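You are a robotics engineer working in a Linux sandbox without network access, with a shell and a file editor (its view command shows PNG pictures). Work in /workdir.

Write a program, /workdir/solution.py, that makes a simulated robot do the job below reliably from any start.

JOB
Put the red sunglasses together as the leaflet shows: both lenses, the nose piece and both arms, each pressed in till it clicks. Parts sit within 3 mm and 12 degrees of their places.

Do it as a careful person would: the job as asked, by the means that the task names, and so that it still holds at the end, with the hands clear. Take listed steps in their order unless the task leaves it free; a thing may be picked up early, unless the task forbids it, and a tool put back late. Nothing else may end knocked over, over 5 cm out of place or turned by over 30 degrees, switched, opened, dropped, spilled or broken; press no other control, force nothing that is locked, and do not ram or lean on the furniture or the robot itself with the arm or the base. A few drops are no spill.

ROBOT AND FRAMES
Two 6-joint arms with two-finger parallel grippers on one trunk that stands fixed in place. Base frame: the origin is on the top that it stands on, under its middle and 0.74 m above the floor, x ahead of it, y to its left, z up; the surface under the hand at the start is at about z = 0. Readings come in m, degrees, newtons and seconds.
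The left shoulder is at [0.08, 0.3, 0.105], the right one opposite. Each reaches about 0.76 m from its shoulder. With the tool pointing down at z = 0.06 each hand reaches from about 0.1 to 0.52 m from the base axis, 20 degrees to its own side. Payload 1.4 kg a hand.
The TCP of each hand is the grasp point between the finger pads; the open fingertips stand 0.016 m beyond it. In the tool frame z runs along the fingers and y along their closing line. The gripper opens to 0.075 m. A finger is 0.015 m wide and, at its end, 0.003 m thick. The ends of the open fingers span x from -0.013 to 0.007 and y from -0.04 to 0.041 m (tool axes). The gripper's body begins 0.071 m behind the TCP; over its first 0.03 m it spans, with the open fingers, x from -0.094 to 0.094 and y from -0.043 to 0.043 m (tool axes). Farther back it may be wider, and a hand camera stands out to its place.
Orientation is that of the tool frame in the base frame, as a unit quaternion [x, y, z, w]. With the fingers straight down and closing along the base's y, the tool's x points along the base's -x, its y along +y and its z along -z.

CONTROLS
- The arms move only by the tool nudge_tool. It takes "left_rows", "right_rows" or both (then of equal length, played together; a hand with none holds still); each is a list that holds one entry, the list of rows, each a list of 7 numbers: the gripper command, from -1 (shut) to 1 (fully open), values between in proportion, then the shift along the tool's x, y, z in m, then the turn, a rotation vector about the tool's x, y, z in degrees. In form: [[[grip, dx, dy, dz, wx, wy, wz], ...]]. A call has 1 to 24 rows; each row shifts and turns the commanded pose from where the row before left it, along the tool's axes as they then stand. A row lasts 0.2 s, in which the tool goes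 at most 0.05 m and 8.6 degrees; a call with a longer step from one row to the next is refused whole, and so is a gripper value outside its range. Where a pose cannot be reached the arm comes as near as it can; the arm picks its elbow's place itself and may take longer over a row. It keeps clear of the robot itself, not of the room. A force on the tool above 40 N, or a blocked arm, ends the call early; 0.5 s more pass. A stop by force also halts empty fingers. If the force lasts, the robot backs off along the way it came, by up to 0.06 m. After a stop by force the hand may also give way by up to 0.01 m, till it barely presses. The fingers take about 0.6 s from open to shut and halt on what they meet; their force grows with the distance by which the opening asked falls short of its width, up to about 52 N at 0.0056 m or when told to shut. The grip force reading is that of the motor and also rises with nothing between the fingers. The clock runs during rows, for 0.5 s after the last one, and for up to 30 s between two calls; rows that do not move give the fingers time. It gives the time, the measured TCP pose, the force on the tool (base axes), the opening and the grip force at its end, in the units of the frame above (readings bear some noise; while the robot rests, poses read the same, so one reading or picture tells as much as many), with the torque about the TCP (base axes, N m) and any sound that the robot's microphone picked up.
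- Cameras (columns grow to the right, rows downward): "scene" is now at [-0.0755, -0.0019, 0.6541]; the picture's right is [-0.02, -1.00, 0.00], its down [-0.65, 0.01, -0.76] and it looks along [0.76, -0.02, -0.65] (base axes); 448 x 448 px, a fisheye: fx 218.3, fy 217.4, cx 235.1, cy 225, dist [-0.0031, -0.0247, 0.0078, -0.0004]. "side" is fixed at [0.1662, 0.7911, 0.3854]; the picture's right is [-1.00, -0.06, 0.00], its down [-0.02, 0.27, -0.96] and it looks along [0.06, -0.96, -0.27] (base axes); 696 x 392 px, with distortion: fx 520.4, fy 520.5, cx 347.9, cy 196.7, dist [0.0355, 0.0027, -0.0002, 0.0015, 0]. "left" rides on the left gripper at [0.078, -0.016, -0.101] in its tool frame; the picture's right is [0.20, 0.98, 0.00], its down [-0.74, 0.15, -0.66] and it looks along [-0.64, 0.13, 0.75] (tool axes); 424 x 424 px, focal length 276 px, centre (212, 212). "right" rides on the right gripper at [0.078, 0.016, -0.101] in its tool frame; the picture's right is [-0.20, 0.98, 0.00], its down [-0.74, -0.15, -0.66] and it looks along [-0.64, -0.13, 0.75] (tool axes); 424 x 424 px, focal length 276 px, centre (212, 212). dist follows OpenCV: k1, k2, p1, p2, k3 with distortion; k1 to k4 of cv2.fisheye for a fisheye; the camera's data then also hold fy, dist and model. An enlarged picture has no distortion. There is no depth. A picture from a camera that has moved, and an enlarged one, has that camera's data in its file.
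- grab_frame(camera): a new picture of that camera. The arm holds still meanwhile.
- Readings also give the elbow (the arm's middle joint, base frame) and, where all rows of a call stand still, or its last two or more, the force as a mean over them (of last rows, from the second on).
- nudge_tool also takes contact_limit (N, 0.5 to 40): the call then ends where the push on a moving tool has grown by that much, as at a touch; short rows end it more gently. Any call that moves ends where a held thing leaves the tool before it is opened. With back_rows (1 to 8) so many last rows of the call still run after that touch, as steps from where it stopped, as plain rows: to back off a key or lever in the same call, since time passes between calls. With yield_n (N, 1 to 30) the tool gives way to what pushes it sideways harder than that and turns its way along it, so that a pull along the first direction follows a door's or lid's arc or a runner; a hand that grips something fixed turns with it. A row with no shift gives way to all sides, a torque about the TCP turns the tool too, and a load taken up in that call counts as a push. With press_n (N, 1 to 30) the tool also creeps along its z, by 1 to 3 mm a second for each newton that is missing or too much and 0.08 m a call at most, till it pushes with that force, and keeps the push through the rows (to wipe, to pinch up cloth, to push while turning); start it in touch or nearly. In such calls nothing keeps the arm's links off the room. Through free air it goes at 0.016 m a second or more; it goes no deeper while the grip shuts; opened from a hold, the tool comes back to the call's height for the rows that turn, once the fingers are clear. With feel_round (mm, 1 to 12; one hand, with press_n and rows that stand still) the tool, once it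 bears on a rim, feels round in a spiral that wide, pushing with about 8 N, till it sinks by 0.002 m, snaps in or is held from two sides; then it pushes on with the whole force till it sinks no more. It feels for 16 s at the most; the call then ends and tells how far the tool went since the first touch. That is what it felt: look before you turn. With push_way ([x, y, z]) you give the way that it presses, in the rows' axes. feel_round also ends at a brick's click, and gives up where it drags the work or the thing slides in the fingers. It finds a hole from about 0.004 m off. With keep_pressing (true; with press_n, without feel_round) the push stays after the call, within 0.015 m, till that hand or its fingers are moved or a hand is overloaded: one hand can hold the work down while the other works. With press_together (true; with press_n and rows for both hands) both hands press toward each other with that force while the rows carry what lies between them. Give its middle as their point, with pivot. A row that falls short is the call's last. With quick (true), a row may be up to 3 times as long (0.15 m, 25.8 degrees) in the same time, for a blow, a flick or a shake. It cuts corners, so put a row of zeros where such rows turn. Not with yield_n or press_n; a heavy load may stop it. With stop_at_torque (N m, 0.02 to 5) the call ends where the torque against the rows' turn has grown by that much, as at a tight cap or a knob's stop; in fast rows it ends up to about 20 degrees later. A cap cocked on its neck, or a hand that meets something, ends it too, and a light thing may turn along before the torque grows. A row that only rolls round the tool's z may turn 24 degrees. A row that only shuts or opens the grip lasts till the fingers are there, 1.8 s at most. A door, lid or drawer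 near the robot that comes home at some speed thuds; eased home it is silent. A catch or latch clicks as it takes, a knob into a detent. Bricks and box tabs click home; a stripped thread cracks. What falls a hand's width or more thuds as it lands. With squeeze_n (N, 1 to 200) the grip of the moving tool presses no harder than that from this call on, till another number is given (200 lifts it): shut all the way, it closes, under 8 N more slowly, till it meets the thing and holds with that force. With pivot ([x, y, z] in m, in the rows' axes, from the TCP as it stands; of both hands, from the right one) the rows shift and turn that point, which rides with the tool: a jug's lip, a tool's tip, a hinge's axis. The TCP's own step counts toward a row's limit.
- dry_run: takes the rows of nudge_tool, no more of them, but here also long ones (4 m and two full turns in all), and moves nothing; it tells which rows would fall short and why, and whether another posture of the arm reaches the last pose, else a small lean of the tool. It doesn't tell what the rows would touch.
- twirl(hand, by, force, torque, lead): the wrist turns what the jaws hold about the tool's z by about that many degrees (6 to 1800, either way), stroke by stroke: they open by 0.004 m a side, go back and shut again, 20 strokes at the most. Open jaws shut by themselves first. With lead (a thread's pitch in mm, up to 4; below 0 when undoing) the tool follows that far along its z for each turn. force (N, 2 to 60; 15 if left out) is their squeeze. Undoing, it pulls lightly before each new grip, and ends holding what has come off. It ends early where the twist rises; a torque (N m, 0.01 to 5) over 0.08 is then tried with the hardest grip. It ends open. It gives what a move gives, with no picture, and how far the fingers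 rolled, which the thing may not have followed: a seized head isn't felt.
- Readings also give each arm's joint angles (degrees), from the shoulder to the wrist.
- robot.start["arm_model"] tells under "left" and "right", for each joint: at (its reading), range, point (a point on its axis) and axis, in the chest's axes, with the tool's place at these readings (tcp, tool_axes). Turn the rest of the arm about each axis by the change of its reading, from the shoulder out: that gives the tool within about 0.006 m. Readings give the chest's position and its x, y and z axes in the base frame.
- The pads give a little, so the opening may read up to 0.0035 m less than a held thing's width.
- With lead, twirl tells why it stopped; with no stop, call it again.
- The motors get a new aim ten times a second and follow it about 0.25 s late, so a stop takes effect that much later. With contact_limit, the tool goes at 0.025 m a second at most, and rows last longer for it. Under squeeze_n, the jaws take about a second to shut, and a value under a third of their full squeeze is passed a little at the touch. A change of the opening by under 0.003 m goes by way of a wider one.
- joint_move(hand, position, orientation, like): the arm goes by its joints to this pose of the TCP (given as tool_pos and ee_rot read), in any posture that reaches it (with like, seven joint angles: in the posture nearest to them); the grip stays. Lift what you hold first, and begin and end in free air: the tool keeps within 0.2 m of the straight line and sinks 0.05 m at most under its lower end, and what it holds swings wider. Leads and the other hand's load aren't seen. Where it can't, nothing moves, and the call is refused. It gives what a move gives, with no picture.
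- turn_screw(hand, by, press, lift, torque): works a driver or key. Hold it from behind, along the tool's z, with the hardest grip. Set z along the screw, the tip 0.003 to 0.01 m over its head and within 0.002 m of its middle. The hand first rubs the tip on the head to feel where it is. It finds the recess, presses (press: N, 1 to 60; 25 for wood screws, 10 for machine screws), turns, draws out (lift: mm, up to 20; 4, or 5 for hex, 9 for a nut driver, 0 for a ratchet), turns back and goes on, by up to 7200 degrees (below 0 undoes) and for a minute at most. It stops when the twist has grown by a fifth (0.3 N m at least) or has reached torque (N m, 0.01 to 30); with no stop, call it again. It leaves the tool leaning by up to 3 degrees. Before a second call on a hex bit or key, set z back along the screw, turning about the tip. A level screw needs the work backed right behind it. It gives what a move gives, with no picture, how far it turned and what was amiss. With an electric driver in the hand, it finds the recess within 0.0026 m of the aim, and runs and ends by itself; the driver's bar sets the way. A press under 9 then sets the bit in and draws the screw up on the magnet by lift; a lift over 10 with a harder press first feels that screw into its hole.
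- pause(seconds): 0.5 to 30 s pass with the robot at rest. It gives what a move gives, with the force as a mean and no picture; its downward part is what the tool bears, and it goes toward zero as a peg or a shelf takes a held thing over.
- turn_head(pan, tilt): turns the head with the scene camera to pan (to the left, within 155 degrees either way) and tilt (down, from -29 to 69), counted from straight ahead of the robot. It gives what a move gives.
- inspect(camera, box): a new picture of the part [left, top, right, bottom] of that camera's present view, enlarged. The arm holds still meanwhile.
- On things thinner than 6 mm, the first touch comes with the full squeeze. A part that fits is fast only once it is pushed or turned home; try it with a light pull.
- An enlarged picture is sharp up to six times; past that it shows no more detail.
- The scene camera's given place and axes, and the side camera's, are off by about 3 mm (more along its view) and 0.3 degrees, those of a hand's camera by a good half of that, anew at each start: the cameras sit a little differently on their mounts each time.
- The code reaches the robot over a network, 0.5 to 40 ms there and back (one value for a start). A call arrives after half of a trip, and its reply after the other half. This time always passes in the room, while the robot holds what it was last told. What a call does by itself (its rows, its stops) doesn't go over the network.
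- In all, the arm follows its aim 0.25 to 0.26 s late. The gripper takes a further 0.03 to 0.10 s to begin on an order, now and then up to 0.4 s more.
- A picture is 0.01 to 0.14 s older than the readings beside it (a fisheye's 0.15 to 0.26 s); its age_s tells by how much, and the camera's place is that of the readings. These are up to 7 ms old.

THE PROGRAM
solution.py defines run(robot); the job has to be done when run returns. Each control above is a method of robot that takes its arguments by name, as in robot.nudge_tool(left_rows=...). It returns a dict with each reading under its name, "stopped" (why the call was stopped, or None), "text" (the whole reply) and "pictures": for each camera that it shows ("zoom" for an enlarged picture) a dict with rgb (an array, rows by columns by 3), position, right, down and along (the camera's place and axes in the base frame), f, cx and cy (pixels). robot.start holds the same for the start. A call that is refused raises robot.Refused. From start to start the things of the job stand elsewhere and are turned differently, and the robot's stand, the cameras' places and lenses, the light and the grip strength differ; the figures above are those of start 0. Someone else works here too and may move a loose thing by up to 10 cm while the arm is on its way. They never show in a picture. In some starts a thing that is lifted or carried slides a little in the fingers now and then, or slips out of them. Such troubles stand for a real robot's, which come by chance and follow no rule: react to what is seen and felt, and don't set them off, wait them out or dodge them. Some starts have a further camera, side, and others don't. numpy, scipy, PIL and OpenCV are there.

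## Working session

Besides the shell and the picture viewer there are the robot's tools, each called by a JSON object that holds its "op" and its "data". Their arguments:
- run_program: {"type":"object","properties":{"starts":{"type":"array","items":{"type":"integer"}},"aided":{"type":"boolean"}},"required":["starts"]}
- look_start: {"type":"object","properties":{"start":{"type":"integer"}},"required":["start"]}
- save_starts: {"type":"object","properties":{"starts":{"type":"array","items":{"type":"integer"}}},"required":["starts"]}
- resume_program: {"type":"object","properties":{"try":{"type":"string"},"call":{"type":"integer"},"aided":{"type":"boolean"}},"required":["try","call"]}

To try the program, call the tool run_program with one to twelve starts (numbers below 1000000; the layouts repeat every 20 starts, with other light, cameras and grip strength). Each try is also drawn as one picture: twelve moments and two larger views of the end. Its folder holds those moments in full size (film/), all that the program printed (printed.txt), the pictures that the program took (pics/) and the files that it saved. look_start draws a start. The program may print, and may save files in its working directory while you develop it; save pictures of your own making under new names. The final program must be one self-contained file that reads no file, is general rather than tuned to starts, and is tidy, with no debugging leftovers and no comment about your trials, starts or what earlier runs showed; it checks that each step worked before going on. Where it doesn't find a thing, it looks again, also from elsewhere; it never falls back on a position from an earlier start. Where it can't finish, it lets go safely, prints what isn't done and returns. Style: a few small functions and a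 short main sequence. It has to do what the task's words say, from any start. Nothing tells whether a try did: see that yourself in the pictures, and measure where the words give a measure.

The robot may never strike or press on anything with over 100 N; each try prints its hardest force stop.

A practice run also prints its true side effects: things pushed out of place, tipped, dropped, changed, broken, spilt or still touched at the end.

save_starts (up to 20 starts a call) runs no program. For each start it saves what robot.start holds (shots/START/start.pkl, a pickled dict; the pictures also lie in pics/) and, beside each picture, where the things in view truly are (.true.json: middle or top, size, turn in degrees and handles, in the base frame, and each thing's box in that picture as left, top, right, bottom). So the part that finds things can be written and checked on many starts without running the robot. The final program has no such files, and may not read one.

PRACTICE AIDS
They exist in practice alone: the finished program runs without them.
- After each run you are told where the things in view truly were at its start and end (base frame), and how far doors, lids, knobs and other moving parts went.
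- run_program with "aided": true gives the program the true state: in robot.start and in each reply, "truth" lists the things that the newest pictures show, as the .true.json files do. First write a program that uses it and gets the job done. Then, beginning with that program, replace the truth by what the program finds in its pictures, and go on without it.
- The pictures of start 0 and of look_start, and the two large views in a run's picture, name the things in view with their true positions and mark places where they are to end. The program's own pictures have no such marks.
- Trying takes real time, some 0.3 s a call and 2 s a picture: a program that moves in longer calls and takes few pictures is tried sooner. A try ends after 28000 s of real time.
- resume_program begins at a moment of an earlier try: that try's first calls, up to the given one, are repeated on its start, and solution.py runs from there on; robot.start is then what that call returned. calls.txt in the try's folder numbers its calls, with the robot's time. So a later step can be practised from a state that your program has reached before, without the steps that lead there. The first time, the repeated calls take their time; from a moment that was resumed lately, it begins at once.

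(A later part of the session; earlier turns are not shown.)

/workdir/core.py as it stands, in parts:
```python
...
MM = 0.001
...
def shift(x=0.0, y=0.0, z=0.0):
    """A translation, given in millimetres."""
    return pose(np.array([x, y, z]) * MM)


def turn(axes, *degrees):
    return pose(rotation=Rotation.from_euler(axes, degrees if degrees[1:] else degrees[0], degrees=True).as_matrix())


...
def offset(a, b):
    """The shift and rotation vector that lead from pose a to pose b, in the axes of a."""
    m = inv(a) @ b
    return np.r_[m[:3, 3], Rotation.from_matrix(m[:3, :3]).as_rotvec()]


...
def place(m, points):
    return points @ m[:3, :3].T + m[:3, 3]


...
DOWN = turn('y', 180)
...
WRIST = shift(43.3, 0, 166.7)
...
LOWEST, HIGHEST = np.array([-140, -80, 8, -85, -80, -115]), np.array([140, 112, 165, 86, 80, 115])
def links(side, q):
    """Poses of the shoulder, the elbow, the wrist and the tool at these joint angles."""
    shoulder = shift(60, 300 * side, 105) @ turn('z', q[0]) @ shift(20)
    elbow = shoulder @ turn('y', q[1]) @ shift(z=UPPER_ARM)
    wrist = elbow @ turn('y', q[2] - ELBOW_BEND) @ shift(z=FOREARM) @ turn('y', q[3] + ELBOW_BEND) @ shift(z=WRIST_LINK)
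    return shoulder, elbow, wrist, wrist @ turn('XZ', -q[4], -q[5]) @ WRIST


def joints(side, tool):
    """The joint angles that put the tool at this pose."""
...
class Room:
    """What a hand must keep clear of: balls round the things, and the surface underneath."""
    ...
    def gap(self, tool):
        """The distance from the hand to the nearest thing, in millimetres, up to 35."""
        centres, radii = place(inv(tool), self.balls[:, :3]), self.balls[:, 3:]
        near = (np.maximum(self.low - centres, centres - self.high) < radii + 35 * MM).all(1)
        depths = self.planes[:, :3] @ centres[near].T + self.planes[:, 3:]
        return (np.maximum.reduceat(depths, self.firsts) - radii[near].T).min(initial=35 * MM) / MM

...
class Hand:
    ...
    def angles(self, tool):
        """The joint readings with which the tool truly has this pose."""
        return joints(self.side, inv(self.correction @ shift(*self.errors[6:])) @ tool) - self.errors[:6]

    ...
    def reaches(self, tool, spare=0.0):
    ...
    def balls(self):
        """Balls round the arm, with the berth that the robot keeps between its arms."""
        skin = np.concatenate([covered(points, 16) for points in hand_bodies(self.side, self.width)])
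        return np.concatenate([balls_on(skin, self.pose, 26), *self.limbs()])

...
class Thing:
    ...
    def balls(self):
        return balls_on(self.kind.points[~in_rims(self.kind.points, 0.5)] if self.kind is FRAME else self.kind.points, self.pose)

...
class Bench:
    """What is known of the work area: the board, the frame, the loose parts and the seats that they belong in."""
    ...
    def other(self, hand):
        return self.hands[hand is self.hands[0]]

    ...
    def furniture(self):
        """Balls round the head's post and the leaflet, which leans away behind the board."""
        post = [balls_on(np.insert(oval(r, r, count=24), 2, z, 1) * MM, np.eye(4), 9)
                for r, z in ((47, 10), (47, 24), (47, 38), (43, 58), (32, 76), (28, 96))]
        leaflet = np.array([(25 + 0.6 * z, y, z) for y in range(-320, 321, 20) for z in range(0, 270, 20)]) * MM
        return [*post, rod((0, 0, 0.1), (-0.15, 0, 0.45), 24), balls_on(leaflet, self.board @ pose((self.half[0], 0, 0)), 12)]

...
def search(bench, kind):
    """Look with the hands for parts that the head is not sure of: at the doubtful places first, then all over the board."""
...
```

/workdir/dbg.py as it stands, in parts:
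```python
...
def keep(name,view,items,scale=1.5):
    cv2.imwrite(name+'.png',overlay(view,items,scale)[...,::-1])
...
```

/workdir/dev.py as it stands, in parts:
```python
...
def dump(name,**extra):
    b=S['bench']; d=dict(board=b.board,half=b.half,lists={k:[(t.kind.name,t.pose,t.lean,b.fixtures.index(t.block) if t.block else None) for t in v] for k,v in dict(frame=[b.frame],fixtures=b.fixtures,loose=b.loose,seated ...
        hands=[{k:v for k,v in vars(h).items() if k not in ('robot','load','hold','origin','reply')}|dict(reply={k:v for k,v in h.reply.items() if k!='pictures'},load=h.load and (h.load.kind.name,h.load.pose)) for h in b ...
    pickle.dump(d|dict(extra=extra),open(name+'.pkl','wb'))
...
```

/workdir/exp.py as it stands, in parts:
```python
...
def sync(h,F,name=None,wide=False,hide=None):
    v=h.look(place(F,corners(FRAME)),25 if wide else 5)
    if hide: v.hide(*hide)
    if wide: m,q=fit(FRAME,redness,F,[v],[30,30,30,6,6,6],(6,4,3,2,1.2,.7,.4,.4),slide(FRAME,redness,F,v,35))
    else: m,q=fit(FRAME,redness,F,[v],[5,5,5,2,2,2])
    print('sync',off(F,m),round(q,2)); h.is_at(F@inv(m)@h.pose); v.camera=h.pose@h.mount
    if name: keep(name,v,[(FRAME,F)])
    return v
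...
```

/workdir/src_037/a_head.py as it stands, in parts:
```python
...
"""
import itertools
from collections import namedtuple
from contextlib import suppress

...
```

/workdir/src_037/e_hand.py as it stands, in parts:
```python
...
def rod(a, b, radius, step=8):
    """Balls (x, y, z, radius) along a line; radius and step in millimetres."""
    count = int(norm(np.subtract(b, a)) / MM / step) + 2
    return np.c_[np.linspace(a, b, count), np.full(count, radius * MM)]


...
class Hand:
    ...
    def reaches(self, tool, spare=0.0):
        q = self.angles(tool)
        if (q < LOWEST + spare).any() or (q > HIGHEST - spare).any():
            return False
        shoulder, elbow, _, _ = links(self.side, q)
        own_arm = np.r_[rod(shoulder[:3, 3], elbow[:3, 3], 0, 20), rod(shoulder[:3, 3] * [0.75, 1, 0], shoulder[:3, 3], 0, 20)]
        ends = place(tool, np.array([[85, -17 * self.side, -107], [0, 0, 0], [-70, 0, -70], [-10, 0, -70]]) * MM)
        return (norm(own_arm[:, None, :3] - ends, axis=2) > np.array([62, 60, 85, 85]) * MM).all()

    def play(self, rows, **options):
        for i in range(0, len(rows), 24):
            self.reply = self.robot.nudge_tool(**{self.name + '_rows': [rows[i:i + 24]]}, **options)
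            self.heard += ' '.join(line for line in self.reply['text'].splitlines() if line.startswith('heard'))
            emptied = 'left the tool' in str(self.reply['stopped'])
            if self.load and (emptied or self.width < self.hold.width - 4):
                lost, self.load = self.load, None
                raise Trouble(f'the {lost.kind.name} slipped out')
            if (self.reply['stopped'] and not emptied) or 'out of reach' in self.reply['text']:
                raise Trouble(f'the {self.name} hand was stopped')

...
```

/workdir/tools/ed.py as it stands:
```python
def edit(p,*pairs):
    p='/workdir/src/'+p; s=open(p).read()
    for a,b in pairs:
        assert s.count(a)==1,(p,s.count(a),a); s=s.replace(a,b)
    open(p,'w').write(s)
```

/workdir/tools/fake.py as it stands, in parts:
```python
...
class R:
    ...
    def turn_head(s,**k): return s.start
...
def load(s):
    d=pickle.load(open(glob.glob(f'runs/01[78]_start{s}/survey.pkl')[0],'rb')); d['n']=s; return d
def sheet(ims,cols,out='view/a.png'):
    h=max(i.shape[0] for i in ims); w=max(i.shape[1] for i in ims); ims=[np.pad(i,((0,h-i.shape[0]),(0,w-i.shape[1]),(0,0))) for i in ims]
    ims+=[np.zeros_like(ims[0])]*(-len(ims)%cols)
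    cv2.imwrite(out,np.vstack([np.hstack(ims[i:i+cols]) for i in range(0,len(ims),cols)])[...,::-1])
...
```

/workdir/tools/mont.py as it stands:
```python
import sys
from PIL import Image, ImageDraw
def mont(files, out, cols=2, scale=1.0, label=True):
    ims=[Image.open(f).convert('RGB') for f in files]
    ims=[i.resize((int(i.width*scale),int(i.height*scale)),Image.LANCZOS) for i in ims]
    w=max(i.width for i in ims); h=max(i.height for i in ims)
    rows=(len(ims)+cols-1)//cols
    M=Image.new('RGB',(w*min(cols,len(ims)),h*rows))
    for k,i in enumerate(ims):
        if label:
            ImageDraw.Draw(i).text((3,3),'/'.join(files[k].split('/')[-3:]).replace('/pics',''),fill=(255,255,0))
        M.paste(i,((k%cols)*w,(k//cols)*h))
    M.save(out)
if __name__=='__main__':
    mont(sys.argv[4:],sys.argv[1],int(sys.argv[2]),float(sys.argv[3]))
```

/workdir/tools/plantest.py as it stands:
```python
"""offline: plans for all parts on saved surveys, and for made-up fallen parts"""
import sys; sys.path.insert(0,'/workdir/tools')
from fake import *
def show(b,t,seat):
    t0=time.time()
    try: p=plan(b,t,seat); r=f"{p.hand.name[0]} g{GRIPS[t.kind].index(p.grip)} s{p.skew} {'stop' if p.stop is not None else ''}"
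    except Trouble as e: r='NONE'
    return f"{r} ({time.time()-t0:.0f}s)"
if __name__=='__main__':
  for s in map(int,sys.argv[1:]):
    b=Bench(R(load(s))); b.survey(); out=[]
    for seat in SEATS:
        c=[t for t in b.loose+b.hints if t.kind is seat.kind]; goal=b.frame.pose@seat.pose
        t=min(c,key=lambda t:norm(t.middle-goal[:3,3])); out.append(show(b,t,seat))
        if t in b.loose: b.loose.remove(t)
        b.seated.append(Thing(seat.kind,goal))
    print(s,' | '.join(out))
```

```bash
cd /workdir && cat > solution.py <<'E'
import sys; sys.path.insert(0,'/workdir')
from dbg import *
def run(robot):
    b=Bench(robot); rng=np.random.default_rng(int(robot.start['pictures']['scene']['rgb'].sum()))
    robot.turn_head(pan=0,tilt=62)
    b.board,b.half=shift(290,0,8),np.array([.165,.32]); out=[]
    while len(out)<450:
        h=b.hands[rng.integers(2)]
        tool=shift(rng.uniform(0,400),h.side*rng.uniform(-100,480),rng.uniform(15,220))@turn('xyz',rng.normal(0,5),rng.uniform(-32,32),rng.uniform(-180,180))@DOWN
        q=h.angles(tool)
        if (q<LOWEST+3).any() or (q>HIGHEST-3).any() or h.side*q[0]<-100: continue
        o=b.other(h)
        room=Room(h.side,75,np.concatenate(b.furniture()[:-1]+[o.balls()]),lambda p:0)
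        if room.gap(tool)<2: continue
        reach=norm(tool[:2,3]-[.06,.3*h.side])
        if reach>.3 and room.gap(tool)>34 and rng.random()<.85: continue
        s=offset(h.reading,tool)
        try: t=robot.dry_run(**{h.name+'_rows':[[[1,*s[:3].tolist(),*np.degrees(s[3:]).tolist()]]]})['text']
        except robot.Refused as e: t='REF '+str(e)
        out.append((h.side,tool,q,room.gap(tool),h.reaches(tool),t))
    pickle.dump(out,open('dry.pkl','wb')); print(out[0][-1]); print(next(o[-1] for o in out if 'body' in o[-1]))
E
cat dbg.py | head -30; python3 -c "import ast;ast.parse(open('solution.py').read())"
```

```text
from core import *
import pickle
np.set_printoptions(precision=2,suppress=True,linewidth=200)
def fmt(m):
    return f"{np.round(m[:3,3]*1000,1)} {np.round(Rotation.from_matrix(m[:3,:3]).as_euler('xyz',degrees=True),1)}"
def off(a,b):
    o=offset(a,b); return f"{np.round(o[:3]*1000,2)} {np.round(np.degrees(o[3:]),1)}"
def overlay(view,items,scale=1.5):
    im=cv2.resize(view.picture['rgb'],None,fx=scale,fy=scale,interpolation=cv2.INTER_CUBIC)
    for (shape,m),col in zip(items,[(255,255,0),(0,255,255),(255,0,255),(255,255,255)]*3):
        try: P,_=view.outline(shape,m,2)
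        except IndexError: continue
        for u in (view.pixels(place(m,P))+.5)*scale-.5: im[int(round(u[1])),int(round(u[0]))]=col
    return im
def keep(name,view,items,scale=1.5):
    cv2.imwrite(name+'.png',overlay(view,items,scale)[...,::-1])
def say(h,tag=''):
    r=h.reply; extra=[l for l in r['text'].split('\n') if not l.startswith(('t:','left_','right_','chest','head','left joints','right joints'))]
    print(tag,r['t'],fmt(h.pose),'F',r[h.name+'_ft_force'],'w',round(h.width,1),r[h.name+'_gripper_force'],extra)
def truth(reply,name):
    return [pose(np.array([*t['centre'][:2],t['foot_top_z'][0]]))@turn('z',t['yaw']+90) for t in reply['truth'] if t['name']==name]
```

{"op": "run_program", "data": {"starts": [0,1,2]}}

```text
start 0: the program ran to its end; ended at 17 s after 451 calls; force stops 0; side effects: none; picture: runs/039_start0/film.png
truly, at the start (base frame, m): dark lens middle [0.194, 0.07, 0.024], turned -90.0 degrees; sunglasses arm middle [0.297, 0.062, 0.08], turned -90.0 degrees; dark lens middle [0.194, -0.23, 0.024], turned -90.0 degrees; sunglasses arm middle [0.297, -0.218, 0.08], turned -90.0 degrees; nose piece middle [0.322, -0.156, 0.015], turned -29.0 degrees; green work board middle [0.284, -0.08, 0.019], turned -90.0 degrees; sunglasses frame middle [0.224, -0.08, 0.016], turned -90.0 degrees; leaflet middle [0.58, -0.054, 0.133], turned -90.0 degrees; folded grey t-shirt middle [0.1, 0.598, 0.029], turned -89.0 degrees; folded grey t-shirt middle [0.107, 0.601, 0.009], turned -91.0 degrees
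truly, at the end (base frame, m): dark lens middle [0.194, 0.07, 0.024], turned -90.0 degrees; sunglasses arm middle [0.297, 0.062, 0.08], turned -90.0 degrees; dark lens middle [0.194, -0.23, 0.024], turned -90.0 degrees; sunglasses arm middle [0.297, -0.218, 0.08], turned -90.0 degrees; nose piece middle [0.322, -0.156, 0.015], turned -29.0 degrees; green work board middle [0.284, -0.08, 0.019], turned -90.0 degrees; sunglasses frame middle [0.224, -0.08, 0.016], turned -90.0 degrees; leaflet middle [0.58, -0.054, 0.133], turned -90.0 degrees; folded grey t-shirt middle [0.1, 0.598, 0.029], turned -89.0 degrees; folded grey t-shirt middle [0.107, 0.601, 0.009], turned -91.0 degrees
every row is in reach
right hand would fall short: row 1 (row 1: the arm would meet the robot's body; short by 0.008 m and 1.0 degrees; no clear posture reaches the last pose from here; it does with the tool turned by [-14.0, -5.0, 1.0] degrees about the base axes)

start 1: the program ran to its end; ended at 33 s after 451 calls; force stops 0; side effects: none; picture: runs/039_start1/film.png
truly, at the start (base frame, m): dark lens middle [0.244, 0.12, 0.024], turned -90.0 degrees; sunglasses arm middle [0.347, 0.112, 0.08], turned -90.0 degrees; dark lens middle [0.244, -0.18, 0.024], turned -90.0 degrees; sunglasses arm middle [0.347, -0.168, 0.08], turned -90.0 degrees; nose piece middle [0.334, 0.031, 0.015], turned 95.0 degrees; green work board middle [0.334, -0.03, 0.019], turned -90.0 degrees; leaflet middle [0.618, -0.068, 0.133], turned -90.0 degrees; sunglasses frame middle [0.274, -0.03, 0.016], turned -90.0 degrees; folded grey t-shirt middle [0.15, 0.648, 0.029], turned -89.0 degrees
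truly, at the end (base frame, m): dark lens middle [0.244, 0.12, 0.024], turned -90.0 degrees; sunglasses arm middle [0.347, 0.112, 0.08], turned -90.0 degrees; dark lens middle [0.244, -0.18, 0.024], turned -90.0 degrees; sunglasses arm middle [0.347, -0.168, 0.08], turned -90.0 degrees; nose piece middle [0.334, 0.031, 0.015], turned 95.0 degrees; green work board middle [0.334, -0.03, 0.019], turned -90.0 degrees; leaflet middle [0.618, -0.068, 0.133], turned -90.0 degrees; sunglasses frame middle [0.274, -0.03, 0.016], turned -90.0 degrees; folded grey t-shirt middle [0.15, 0.648, 0.029], turned -89.0 degrees
left hand would fall short: row 1 (row 1: the arm would meet the robot's body; short by 0.079 m and 27.0 degrees; no clear posture reaches the last pose from here)
left hand would fall short: row 1 (row 1: the arm would meet the robot's body; short by 0.079 m and 27.0 degrees; no clear posture reaches the last pose from here)

start 2: the program ran to its end; ended at 22 s after 451 calls; force stops 0; side effects: none; picture: runs/039_start2/film.png
truly, at the start (base frame, m): dark lens middle [0.194, 0.07, 0.024], turned -90.0 degrees; sunglasses arm middle [0.297, 0.062, 0.08], turned -90.0 degrees; dark lens middle [0.194, -0.23, 0.024], turned -90.0 degrees; sunglasses arm middle [0.297, -0.218, 0.08], turned -90.0 degrees; nose piece middle [0.305, -0.306, 0.015], turned -146.0 degrees; green work board middle [0.284, -0.08, 0.019], turned -90.0 degrees; leaflet middle [0.57, -0.064, 0.133], turned -92.0 degrees; sunglasses frame middle [0.224, -0.08, 0.016], turned -90.0 degrees; folded grey t-shirt middle [0.1, 0.598, 0.029], turned -89.0 degrees; folded grey t-shirt middle [0.107, 0.601, 0.009], turned -91.0 degrees
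truly, at the end (base frame, m): dark lens middle [0.194, 0.07, 0.024], turned -90.0 degrees; sunglasses arm middle [0.297, 0.062, 0.08], turned -90.0 degrees; dark lens middle [0.194, -0.23, 0.024], turned -90.0 degrees; sunglasses arm middle [0.297, -0.218, 0.08], turned -90.0 degrees; nose piece middle [0.305, -0.306, 0.015], turned -146.0 degrees; green work board middle [0.284, -0.08, 0.019], turned -90.0 degrees; leaflet middle [0.57, -0.064, 0.133], turned -92.0 degrees; sunglasses frame middle [0.224, -0.08, 0.016], turned -90.0 degrees; folded grey t-shirt middle [0.1, 0.598, 0.029], turned -89.0 degrees; folded grey t-shirt middle [0.107, 0.601, 0.009], turned -91.0 degrees
every row is in reach
right hand would fall short: row 1 (row 1: the arm would meet the robot's body; short by 0.068 m and 14.0 degrees; no clear posture reaches the last pose from here; it does with the tool turned by [-23.0, 19.0, -1.0] degrees about the base axes)
```

```bash
cd /workdir && cat > /tmp/d.py <<'E'
import sys,glob,re; sys.path.insert(0,'/workdir')
from dbg import *
D=[o for f in sorted(glob.glob('runs/039_*/dry.pkl')) for o in pickle.load(open(f,'rb'))]
from collections import Counter
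why=lambda t:(re.search(r'row 1: ([^;]*);',t) or [0,t[:30]])[1]
print(Counter((why(o[-1]),o[4]) for o in D))
import matplotlib; matplotlib.use('Agg'); import matplotlib.pyplot as P
f,A=P.subplots(2,3,figsize=(18,11))
for o in D:
    side,tool,q,gap,r,t=o; bad='body' in t; sh=float((re.search(r'short by ([\d.]+)',t) or [0,0])[1])
    if not r: c='k' if bad else 'c'
    else: c='r' if bad else 'g'
    w=(tool@inv(WRIST))[:3,3]; cam=place(tool,np.array([85,-17*side,-107])*MM); fin=place(tool,np.array([-90,0,-70])*MM)
    s=8+sh*800*bad
    A[0,0].scatter(w[0],w[1]*side,c=c,s=s); A[0,1].scatter(q[0]*side,q[2],c=c,s=s); A[0,2].scatter(q[2],q[5]*side,c=c,s=s); A[1,0].scatter(gap,q[2],c=c,s=s); A[1,1].scatter(q[3],q[5]*side,c=c,s=s); A[1,2].scatter(q[2],q[3],c=c,s=s)
for a,t in zip(A.flat,('wrist xy','q0 q2','q2 q5','gap q2','q3 q5','q2 q3')): a.set_title(t)
P.tight_layout(); P.savefig('view/a.png',dpi=80)
E
python3 /tmp/d.py
```

```text
Counter({('every row is in reach', np.True_): 1113, ("the arm would meet the robot's body", np.False_): 145, ("the arm would meet the robot's body", np.True_): 70, ('joint 6 at its end (1 is at the shoulder)', np.True_): 13, ('every row is in reach', np.False_): 6, ('joint 4, 6 at its end (1 is at the shoulder)', np.True_): 1, ('joint 6 at its end (1 is at the shoulder)', np.False_): 1, ('joint 4, 6 at its end (1 is at the shoulder)', np.False_): 1})Traceback (most recent call last):
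  File "/tmp/d.py", line 7, in <module>
    import matplotlib; matplotlib.use('Agg'); import matplotlib.pyplot as P
    ^^^^^^^^^^^^^^^^^
ModuleNotFoundError: No module named 'matplotlib'
```

```bash
cd /workdir && cat > /tmp/d.py <<'E'
import sys,glob,re; sys.path.insert(0,'/workdir')
from dbg import *
D=[o for f in sorted(glob.glob('runs/039_*/dry.pkl')) for o in pickle.load(open(f,'rb'))]
def panel(pts,title):
    im=np.full((480,560,3),255,np.uint8); P=np.array([p[:2] for p in pts]); lo,hi=P.min(0),P.max(0)
    for x,y,c,s in pts: cv2.circle(im,(int(30+500*(x-lo[0])/(hi[0]-lo[0])),int(450-400*(y-lo[1])/(hi[1]-lo[1]))),s,c,-1 if s<3 else 1)
    cv2.putText(im,f"{title} x{lo[0]:.0f}..{hi[0]:.0f} y{lo[1]:.0f}..{hi[1]:.0f}",(5,20),0,.55,(0,0,0),1); return im
R=[]
for side,tool,q,gap,r,t in D:
    bad='body' in t; sh=float((re.search(r'short by ([\d.]+)',t) or [0,0])[1])
    c=((0,0,0) if bad else (200,200,0)) if not r else (0,0,255) if bad else (0,170,0)
    w=(tool@inv(WRIST))[:3,3]*1000
    R.append((dict(wx=w[0],wy=w[1]*side,q0=q[0]*side,q1=q[1],q2=q[2],q3=q[3],q5=q[5]*side,q5r=q[5],gap=gap,q4=q[4]),c,2+bad*int(1+sh*150)))
if __name__=='__main__':
  ims=[panel([(d[a],d[b],c,s) for d,c,s in R],a+' '+b) for a,b in (('wx','wy'),('q0','q2'),('q2','q5'),('gap','q2'),('q3','q5'),('q2','q3'))]
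  cv2.imwrite('view/a.png',np.vstack([np.hstack(ims[:3]),np.hstack(ims[3:])]))
E
python3 /tmp/d.py
```

```text
(no output)
```

View /workdir/view/a.png

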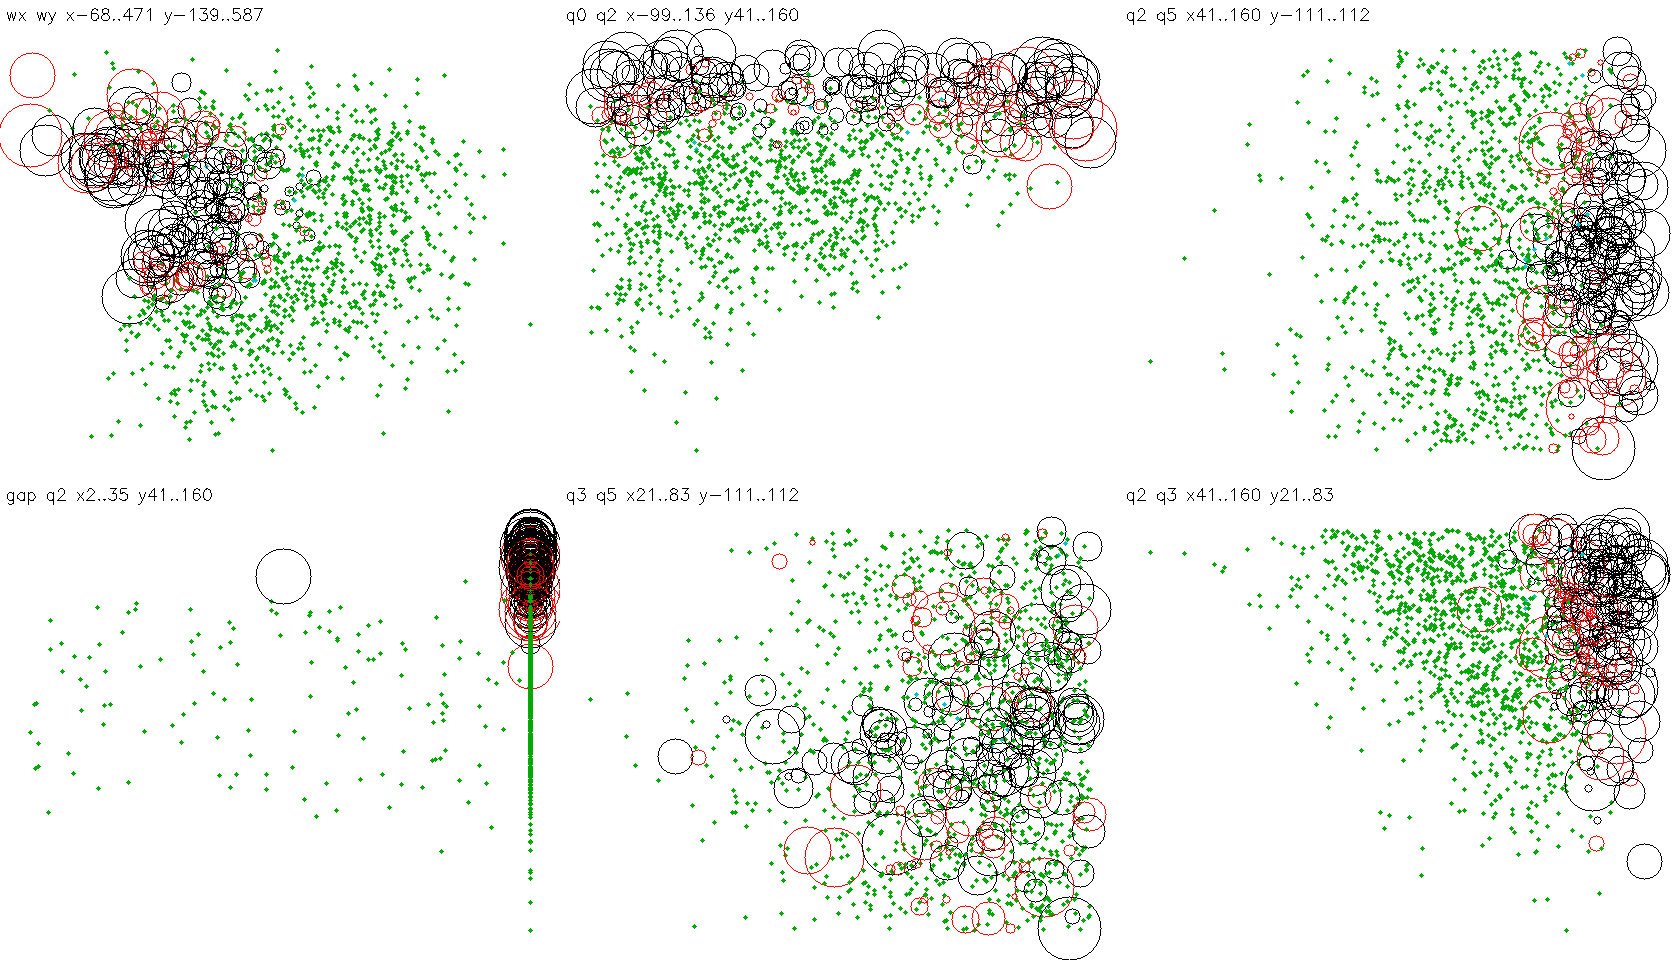

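```bash
cd /workdir && cat > /tmp/d2.py <<'E'
import sys; sys.path.insert(0,'/tmp'); sys.path.insert(0,'/workdir')
from d import *
from scipy.optimize import minimize, differential_evolution
X=[];Y=[];SH=[]
for side,tool,q,gap,r,t in D:
    if 'joint' in t: continue
    sh,el,wr,_=links(side,q)
    X.append((side,tool,sh[:3,3],el[:3,3],r)); Y.append('body' in t); SH.append(float((re.search(r'short by ([\d.]+)',t) or [0,0])[1]))
Y=np.array(Y); SH=np.array(SH); T=np.array([x[1] for x in X]); S=np.array([x[0] for x in X]); A=np.array([x[2] for x in X]); B=np.array([x[3] for x in X])
def seg(P,a,b):
    d=b-a; t=np.clip(((P-a)*d).sum(-1)/(d*d).sum(-1),0,1); return norm(P-a-t[:,None]*d,axis=1)*1000
def world(p): return np.einsum('nij,nj->ni',T[:,:3,:3],np.c_[np.full(len(S),p[0]),p[1]*S,np.full(len(S),p[2])]*MM)+T[:,:3,3]
def marg(v):
    # hand balls: camera, tips, rail end, motor low, motor high
    H=[((85,-17,-107),v[0]),((0,0,-10),v[1]),((-70,0,-70),v[2]),((-10,0,-70),v[3]),((-43,0,-160),v[4])]
    c0=np.c_[np.full(len(S),v[5]),300*S,np.zeros(len(S))]*MM; c1=np.c_[np.full(len(S),v[6]),300*S,np.zeros(len(S))+v[7]]*MM
    base0=np.c_[np.full(len(S),60),300*S,np.zeros(len(S))]*MM
    m=[]
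    for p,r in H:
        P=world(p); m+= [seg(P,A,B)-r, seg(P,c0,c1)-r-v[8], seg(P,base0,A)-r-v[9]]
    return np.min(m,0)
def loss(v):
    m=marg(v); return np.logaddexp(0,np.where(Y,m,-m)/3).sum()
r=differential_evolution(loss,[(30,110)]*5+[(-150,60),(-50,100),(0,100),(-30,60),(-30,60)],seed=0,maxiter=120,popsize=10,polish=True)
m=marg(r.x); print(np.round(r.x),r.fun,'bad allowed',(Y&(m>0)).sum(),'good refused',(~Y&(m<0)).sum())
for k in (5,10): print(k,(Y&(m>k)).sum(),(~Y&(m<k)).sum())
for i in np.where(Y&(m>0))[0]: print(S[i],fmt(T[i]),round(m[i]),SH[i])
E
time python3 /tmp/d2.py
```

```text
[ 56.  73. 110.  96.  86. -91.  30.  63.  60. -20.] 68.38877040738791 bad allowed 14 good refused 15
5 6 25
10 2 42
-1 [  96.4 -454.7   30.1] [-173.8  -10.5    4.6] 1 0.031
-1 [ 139.3 -389.1   24.3] [169.1 -11.9 162.3] 7 0.02
1 [139.9 375.2  67.8] [-175.6   11.9  145.8] 0 0.023
-1 [   6.3 -460.3   38.1] [179.6 -23.8  49.1] 31 0.137
-1 [  37.9 -461.8  111.9] [177.1  24.6 105.9] 4 0.095
1 [ 63.5 440.   58. ] [178.  -17.3 177. ] 6 0.057
-1 [ 173.  -159.4   56.6] [-164.4   19.2  -91.1] 0 0.012
1 [ 65.5 139.1  59.6] [-174.3  -25.8 -162.9] 9 0.051
1 [113.5 188.5  67.8] [-179.4   -4.7 -154. ] 5 0.018
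1 [200.1 434.8  18. ] [-179.3   -9.9  -10.6] 4 0.006
1 [226.8 339.8 104.9] [-177.8   28.6 -165.9] 1 0.007
-1 [  84.  -448.9   65.6] [-176.7   19.7 -157.7] 13 0.019
-1 [  28.2 -469.4   28.7] [178.4   1.3 118.6] 0 0.155
-1 [ 156.2 -292.7  117.8] [-176.9   12.9 -119.3] 6 0.007
real	0m10.635s
user	0m11.516s
sys	0m0.055s
```

```bash
cd /workdir && cat > /tmp/d3.py <<'E'
exec(open('/tmp/d2.py').read().split('def marg')[0])
Q=np.array([o[2] for o in D if 'joint' not in o[-1]]); keep=Q[:,0]*S<75
def marg(v):
    H=[((85,-17,-107),v[0]),((0,0,-10),v[1]),((-70,0,-70),v[2]),((-10,0,-70),v[3]),((-43,0,-160),v[4])]
    c0=np.c_[np.full(len(S),v[5]),300*S,np.zeros(len(S))+v[6]]*MM
    m=[]
    for p,r in H:
        P=world(p); m+= [seg(P,A,B)-r, seg(P,c0,A)-r-v[7]]
    return np.min(m,0)
def loss(v):
    m=marg(v); return np.logaddexp(0,np.where(Y,m,-m)/3)[keep].sum()
for bounds in ([(30,130)]*5+[(-150,100),(-50,100),(-30,60)],[(30,130)]*5+[(-150,100),(-50,100),(0,0.01)]):
  r=differential_evolution(loss,bounds,seed=0,maxiter=150,popsize=10,polish=True)
  m=marg(r.x); print(np.round(r.x),r.fun,keep.sum())
  for k in (0,5,10,15): print(k,(keep&Y&(m>k)).sum(),(keep&~Y&(m<k)).sum())
  for i in np.where(keep&Y&(m>4))[0]: print(S[i],fmt(T[i]),round(m[i]),SH[i])
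E
python3 /tmp/d3.py
```

```text
[ 48.  39.  93.  89. 126.   8. -14.  21.] 69.14612674665318 1242
0 11 9
5 6 24
10 2 45
15 0 62
-1 [ 139.3 -389.1   24.3] [169.1 -11.9 162.3] 5 0.02
-1 [  66.4 -160.7   54.2] [-177.5   16.1 -158.4] 10 0.031
-1 [  51.1 -148.4   48.9] [ 170.7   10.1 -175.3] 4 0.064
1 [ 63.5 440.   58. ] [178.  -17.3 177. ] 13 0.057
1 [ 65.5 139.1  59.6] [-174.3  -25.8 -162.9] 9 0.051
1 [ 69.2 161.2  55. ] [-176.5    3.1 -174.2] 7 0.05
-1 [  16.5 -435.4   71.6] [ 178.8  -23.9 -178.2] 9 0.062
1 [200.1 434.8  18. ] [-179.3   -9.9  -10.6] 8 0.006
[  59.   30.  120.  110.   91. -150.  -50.    0.] 80.39415140799042 1242
0 13 11
5 7 26
10 5 46
15 2 69
-1 [  66.4 -160.7   54.2] [-177.5   16.1 -158.4] 10 0.031
-1 [  51.1 -148.4   48.9] [ 170.7   10.1 -175.3] 12 0.064
1 [ 63.5 440.   58. ] [178.  -17.3 177. ] 13 0.057
1 [ 65.5 139.1  59.6] [-174.3  -25.8 -162.9] 18 0.051
1 [ 69.2 161.2  55. ] [-176.5    3.1 -174.2] 7 0.05
1 [165.8 122.2  35. ] [174.1  25.4 102.2] 6 0.034
1 [200.1 434.8  18. ] [-179.3   -9.9  -10.6] 24 0.006
```

```bash
cd /workdir && cat > /tmp/d4.py <<'E'
exec(open('/tmp/d2.py').read().split('def marg')[0])
Q=np.array([o[2] for o in D if 'joint' not in o[-1]]); keep=Q[:,0]*S<75
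G=[(l[0],l[1],l[3]) for f in glob.glob('runs/03[0-7]_*/sync.pkl') for l in pickle.load(open(f,'rb')) if l[3]=='sight_thing'][::3]
n0=len(S); L=[links(s,joints(s,t)) for s,t,_ in G]
S=np.r_[S,[g[0] for g in G]]; T=np.r_[T,[g[1] for g in G]]; A=np.r_[A,[l[0][:3,3] for l in L]]; B=np.r_[B,[l[1][:3,3] for l in L]]; Y=np.r_[Y,np.zeros(len(G),bool)]; keep=np.r_[keep,np.ones(len(G),bool)]
def marg(v):
    H=[((85,-17,-107),v[0]),((v[3],0,v[4]),v[1]),((-43,0,-160),v[2])]
    c0=np.c_[np.full(len(S),v[5]),300*S,np.zeros(len(S))]*MM
    return np.min([np.minimum(seg(world(p),A,B),seg(world(p),c0,A))-r for p,r in H],0)
def loss(v):
    m=marg(v); return (np.logaddexp(0,np.where(Y,m,-m)/3)*np.where(Y,3,1))[keep].sum()
r=differential_evolution(loss,[(30,150)]*3+[(-90,30),(-100,20),(-100,60)],seed=0,maxiter=80,popsize=10,polish=True)
for v in (r.x,np.round(r.x/5)*5):
  m=marg(v); print(np.round(v),keep.sum(),len(G))
  for k in (0,5,10): print(k,(keep&Y&(m>k)).sum(),(keep&~Y&(m<k))[:n0].sum(),(m<k)[n0:].sum())
for i in np.where(keep&Y&(m>0))[0]: print(S[i],fmt(T[i]),round(m[i]),SH[i])
print(np.sort(m[n0:])[::len(G)//60][:12].round())
E
python3 /tmp/d4.py
```

```text
[  62.  124.  150.  -26.  -78. -100.] 1557 315
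0 7 21 2
5 1 36 3
10 0 60 3
[  60.  125.  150.  -25.  -80. -100.] 1557 315
0 8 24 2
5 2 35 3
10 0 56 3
-1 [ 139.3 -389.1   24.3] [169.1 -11.9 162.3] 3 0.02
-1 [  66.4 -160.7   54.2] [-177.5   16.1 -158.4] 3 0.031
1 [ 63.5 440.   58. ] [178.  -17.3 177. ] 2 0.057
1 [ 65.5 139.1  59.6] [-174.3  -25.8 -162.9] 4 0.051
-1 [  33.5 -197.1  100.9] [ 171.7    1.1 -108.8] 1 0.101
1 [165.8 122.2  35. ] [174.1  25.4 102.2] 5 0.034
1 [200.1 434.8  18. ] [-179.3   -9.9  -10.6] 5 0.006
1 [252.  300.3  35.5] [ 177.1   24.7 -176.4] 0 0.009
[-2. 21. 42. 45. 48. 53. 60. 62. 64. 66. 76. 78.]
```

```bash
cd /workdir && python3 - <<'E'
import sys; sys.path.insert(0,'tools')
from ed import edit
edit('a_head.py',("import itertools\n","import itertools\nimport re\n"))
edit('e_hand.py',
('''        own_arm = np.r_[rod(shoulder[:3, 3], elbow[:3, 3], 0, 20), rod(shoulder[:3, 3] * [0.75, 1, 0], shoulder[:3, 3], 0, 20)]
        ends = place(tool, np.array([[85, -17 * self.side, -107], [0, 0, 0], [-70, 0, -70], [-10, 0, -70]]) * MM)
        return (norm(own_arm[:, None, :3] - ends, axis=2) > np.array([62, 60, 85, 85]) * MM).all()
''','''        own_arm = np.r_[rod(shoulder[:3, 3], elbow[:3, 3], 0, 20), rod(shoulder[:3, 3], (-0.1, 0.3 * self.side, 0), 0, 20)]
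        bulges = place(tool, np.array([[85, -17 * self.side, -107], [-25, 0, -80], [-43, 0, -160]]) * MM)
        return (norm(own_arm[:, None, :3] - bulges, axis=2) / MM > np.array([64, 127, 152]) + spare).all()
'''),
('''            if (self.reply['stopped'] and not emptied) or 'out of reach' in self.reply['text']:
''','''            short = any(float(metres) > 8 * MM for metres in re.findall(r'short by ([\\d.]+) m', self.reply['text']))
            if short or (self.reply['stopped'] and not emptied):
'''))
E
sh tools/build.sh; grep -h "out of reach" runs/0*/log.txt runs/0*/printed.txt | grep -v "short by [0-9.]* m" | head -3; (python3 tools/plantest.py 0 1 2 3 4 5 6 7 8 9 > /tmp/p1.txt 2>&1 &  python3 tools/plantest.py 10 11 12 13 14 15 16 17 18 19 > /tmp/p2.txt 2>&1; wait); cat /tmp/p1.txt /tmp/p2.txt | cut -d'|' -f3 | tr '\n' '|'; grep -c NONE /tmp/p1.txt /tmp/p2.txt
```

```text
dict_keys(['stopped', 'text', 't', 'left_tool_pos', 'left_ee_rot', 'left_ft_force', 'left_moment', 'left_width', 'left_gripper_force', 'left_joint angles', 'left_elbow', 'right_tool_pos', 'right_ee_rot', 'right_ft_force', 'right_moment', 'right_width', 'right_gripper_force', 'right_joint angles', 'right_elbow', 'right hand out of reach, approached as far as the arm can', "right joints allow a turn about the tool's z of", 'chest position', 'chest axes', 'head pan, tilt', 'pictures'])
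 r g2 s-12  (0s) | r g10 s0 stop (5s) | r g0 s12  (0s) | l g3 s0  (0s) | r g0 s0  (0s) | l g0 s0  (0s) | l g0 s0  (0s) | r g0 s0  (0s) | l g4 s0  (0s) | NONE (0s) | r g20 s0 stop (5s) | l g46 s0 stop (10s) | r g0 s0  (0s) | l g0 s0  (0s) | l g0 s0  (0s) | l g0 s0  (0s) | l g6 s0 stop (6s) | r g8 s0  (0s) | l g8 s0  (0s) | r g0 s0  (0s) |/tmp/p1.txt:1
/tmp/p2.txt:0
```

```bash
cd /workdir && grep -v "_frame\|_thing\|!!\|_load" runs/037_start62/log.txt | cut -c1-200 | sed -n 1,200p | grep -n "" | sed -n '12,40p;100,135p'
```

```text
12:[88 t103] take w 38.4 held [ 0.34  0.41 -0.2 ] [-0.1  0.  -0.1]
13:Setback: the lens slipped out.
14:[90 t109] back_off 
15:[104] survey frame [223. -85.   8.] -0; arm [304.  56.  12.] 0; arm [ 303. -226.   12.] -1; nose piece [ 307. -318.    8.] -58 hints []
16:[104 t118] fit_part  right lens
17:[106 t126] go_and_watch right [ 368.3 -144.9   60.6] [179.9  10.  -74.8]
18:   030_close lens q0.10 [457.3 -51.2   5.4] [13.5  6.9 15.2]
19:[107 t126] look_closely nose piece [ 307.2 -318.     8. ] [ -0.    0.  -57.5]
20:[109 t129] go_and_watch right [ 266.  -124.6   62.4] [179.9  10.1 -29.7]
21:   033_close lens q0.61 [ 218.7 -166.9   13.2] [  0.5 -21.   96.5]
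22:   034_close lens q0.72 [ 227.7 -122.5   11.6] [-5.8 -9.8  9.6]
23:[111 t129] look_closely nose piece [ 307.2 -318.     8. ] [ -0.    0.  -57.5]
24:[112 t131] go_and_watch right [ 256.7 -152.7   88. ] [-179.9   -9.9  -29.7]
25:   037_close lens q0.88 [ 221.6 -165.7   18.4] [  0.5 -24.3  96.1]
26:[114 t131] look_closely nose piece [ 307.2 -318.     8. ] [ -0.    0.  -57.5]
27:[115 t137] go_and_watch right [ 157.7 -115.3   55.1] [ 179.8   25.  -179.9]
28:   040_close lens q0.55 [ 239.8 -175.9   14.6] [-18.5   2.4 109.8]
29:   041_close lens q0.64 [467.2 -92.9   3.5] [ 0.  14.  -0.1]
30:[117 t137] look_closely nose piece [ 307.2 -318.     8. ] [ -0.    0.  -57.5]
31:[118 t140] go_and_watch right [ 174.6 -132.    68.4] [-179.9   10.4  150.1]
32:   044_close lens q0.38 [ 221.6 -174.1   11.9] [ -1.1 -15.1  97. ]
33:[120 t140] look_closely nose piece [ 307.2 -318.     8. ] [ -0.    0.  -57.5]
34:[124 t149] go_and_watch right [ 192.6 -232.8   50.6] [ 179.8   24.9 -104.9]
35:   047_close lens q0.50 [ 175.5 -253.1   25.1] [  3.2  10.6 151.7]
36:   048_close lens q0.52 [ 218.9 -158.1   13.7] [16.  -1.8 -5.3]
37:[126 t149] look_closely nose piece [ 307.2 -318.     8. ] [ -0.    0.  -57.5]
38:[131 t159] go_and_watch right [ 356.2 -141.1   67.7] [-179.9   24.7 -149.9]
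39:[132 t159] look_closely nose piece [ 307.2 -318.     8. ] [ -0.    0.  -57.5]
40:[134 t165] go_and_watch right [ 137.8 -130.    43.7] [180.   25.  -29.9]
100:   072_close lens q0.30 [ 379.1 -417.3    5.5] [-13.1  -8.6 102.7]
101:   073_close lens q0.27 [ 324.9 -418.     4.5] [  8.7 -10.2  85. ]
102:   074_close lens q0.41 [ 296.  -416.9    5.7] [14.  -8.1 75.5]
103:   075_close lens q0.23 [ 342.1 -416.7    6. ] [14.5 -8.9 76.6]
104:[222 t324] look_closely nose piece [ 307.2 -318.     8. ] [ -0.    0.  -57.5]
105:[223 t326] go_and_watch right [ 340.  -373.5   61.1] [179.9   9.3  59.5]
106:   076_close lens q0.36 [ 350.5 -421.5    5.5] [15.5  0.6  0.4]
107:   077_close lens q0.16 [ 248.9 -417.9    6.8] [17.5 -8.2 76.7]
108:[224 t326] look_closely nose piece [ 307.2 -318.     8. ] [ -0.    0.  -57.5]
109:[225 t333] go_and_watch right [ 240.2 -426.4   61.2] [-179.7    9.8 -164.8]
110:   078_close lens q0.22 [ 257.2 -425.6    5.6] [-15.7  -1.1  86.4]
111:[226 t333] look_closely nose piece [ 307.2 -318.     8. ] [ -0.    0.  -57.5]
112:[227 t337] go_and_watch right [ 224.3 -383.6   78.3] [-179.6   -9.6  -75.1]
113:[228 t337] look_closely nose piece [ 307.2 -318.     8. ] [ -0.    0.  -57.5]
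114:Setback: no lens is to be seen.
115:[228 t337] back_off 
116:[238] survey frame [223. -85.   8.] -0; arm [304.  56.  12.] 0; arm [ 303. -226.   12.] -1; nose piece [ 307. -318.    8.] -57 hints []
117:[238 t343] fit_part  right lens
118:[239 t350] go_and_watch right [ 368.5 -146.3   60.7] [179.7   9.7 -75.7]
119:   079_close lens q0.10 [458.8 -61.    5.5] [13.7  7.2 15.3]
120:[240 t350] look_closely nose piece [ 307.2 -318.1    8. ] [ -0.    0.  -57.4]
121:[241 t352] go_and_watch right [ 265.7 -123.5   60.8] [-179.5   10.2  -29.9]
122:   082_close lens q0.69 [ 216.5 -169.7   13.4] [  8.4 -15.6 105.3]
123:   083_close lens q0.32 [94.9 -3.9  4.8] [ -8.7 -12.1 166.1]
124:   084_close lens q0.16 [ 85.  -61.5   4.8] [13.6 -0.7 89.6]
125:[243 t352] look_closely nose piece [ 307.2 -318.1    8. ] [ -0.    0.  -57.4]
126:[246 t357] go_and_watch right [ 243.2 -199.8   85.8] [179.9 -10.3 -29.9]
127:[248 t363] go_and_watch right [ 149.6 -143.9   50.4] [-180.    24.5  164.7]
128:   088_close lens q0.36 [ 220.4 -173.1   12.9] [ -1.6 -19.3 102.9]
129:[250 t363] look_closely nose piece [ 307.2 -318.1    8. ] [ -0.    0.  -57.4]
130:[255 t376] go_and_watch left [403.6 152.5  66.9] [-179.8   24.7   60.7]
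131:   089_close lens q0.53 [316.6  77.5  13.9] [-12.7 -12.3 154.2]
132:   090_close lens q0.12 [  48.4 -258.1    5.5] [ 15.   -2.9 105.1]
133:   091_close lens q0.53 [ 310.5 -193.3    8.8] [ 1.9 -1.2 61.8]
134:   092_close lens q0.83 [ 201.5 -179.9   13.3] [15.1  0.1  0.7]
135:   093_close lens q0.47 [ 338.7 -330.    12.2] [  7.  -11.2  59.3]
```

```bash
cd /workdir && python3 tools/mont.py view/a.png 4 1 runs/037_start62/{033,034,037,040,044,048,082,092}_close.jpg; ls runs/037_start62/pics | grep -v json | sed -n '50,75p' | tr '\n' ' '
```

```text
173_zoom.png 179_zoom.png 184_zoom.png 188_zoom.png 192_zoom.png 197_zoom.png 202_zoom.png 207_zoom.png 213_zoom.png 221_zoom.png 224_zoom.png 230_zoom.png 237_zoom.png 246_zoom.png 249_zoom.png 255_zoom.png 258_zoom.png 260_zoom.png 262_zoom.png 266_scene.png 267_zoom.png 268_zoom.png 269_zoom.png 270_zoom.png 271_zoom.png 272_zoom.png 
```

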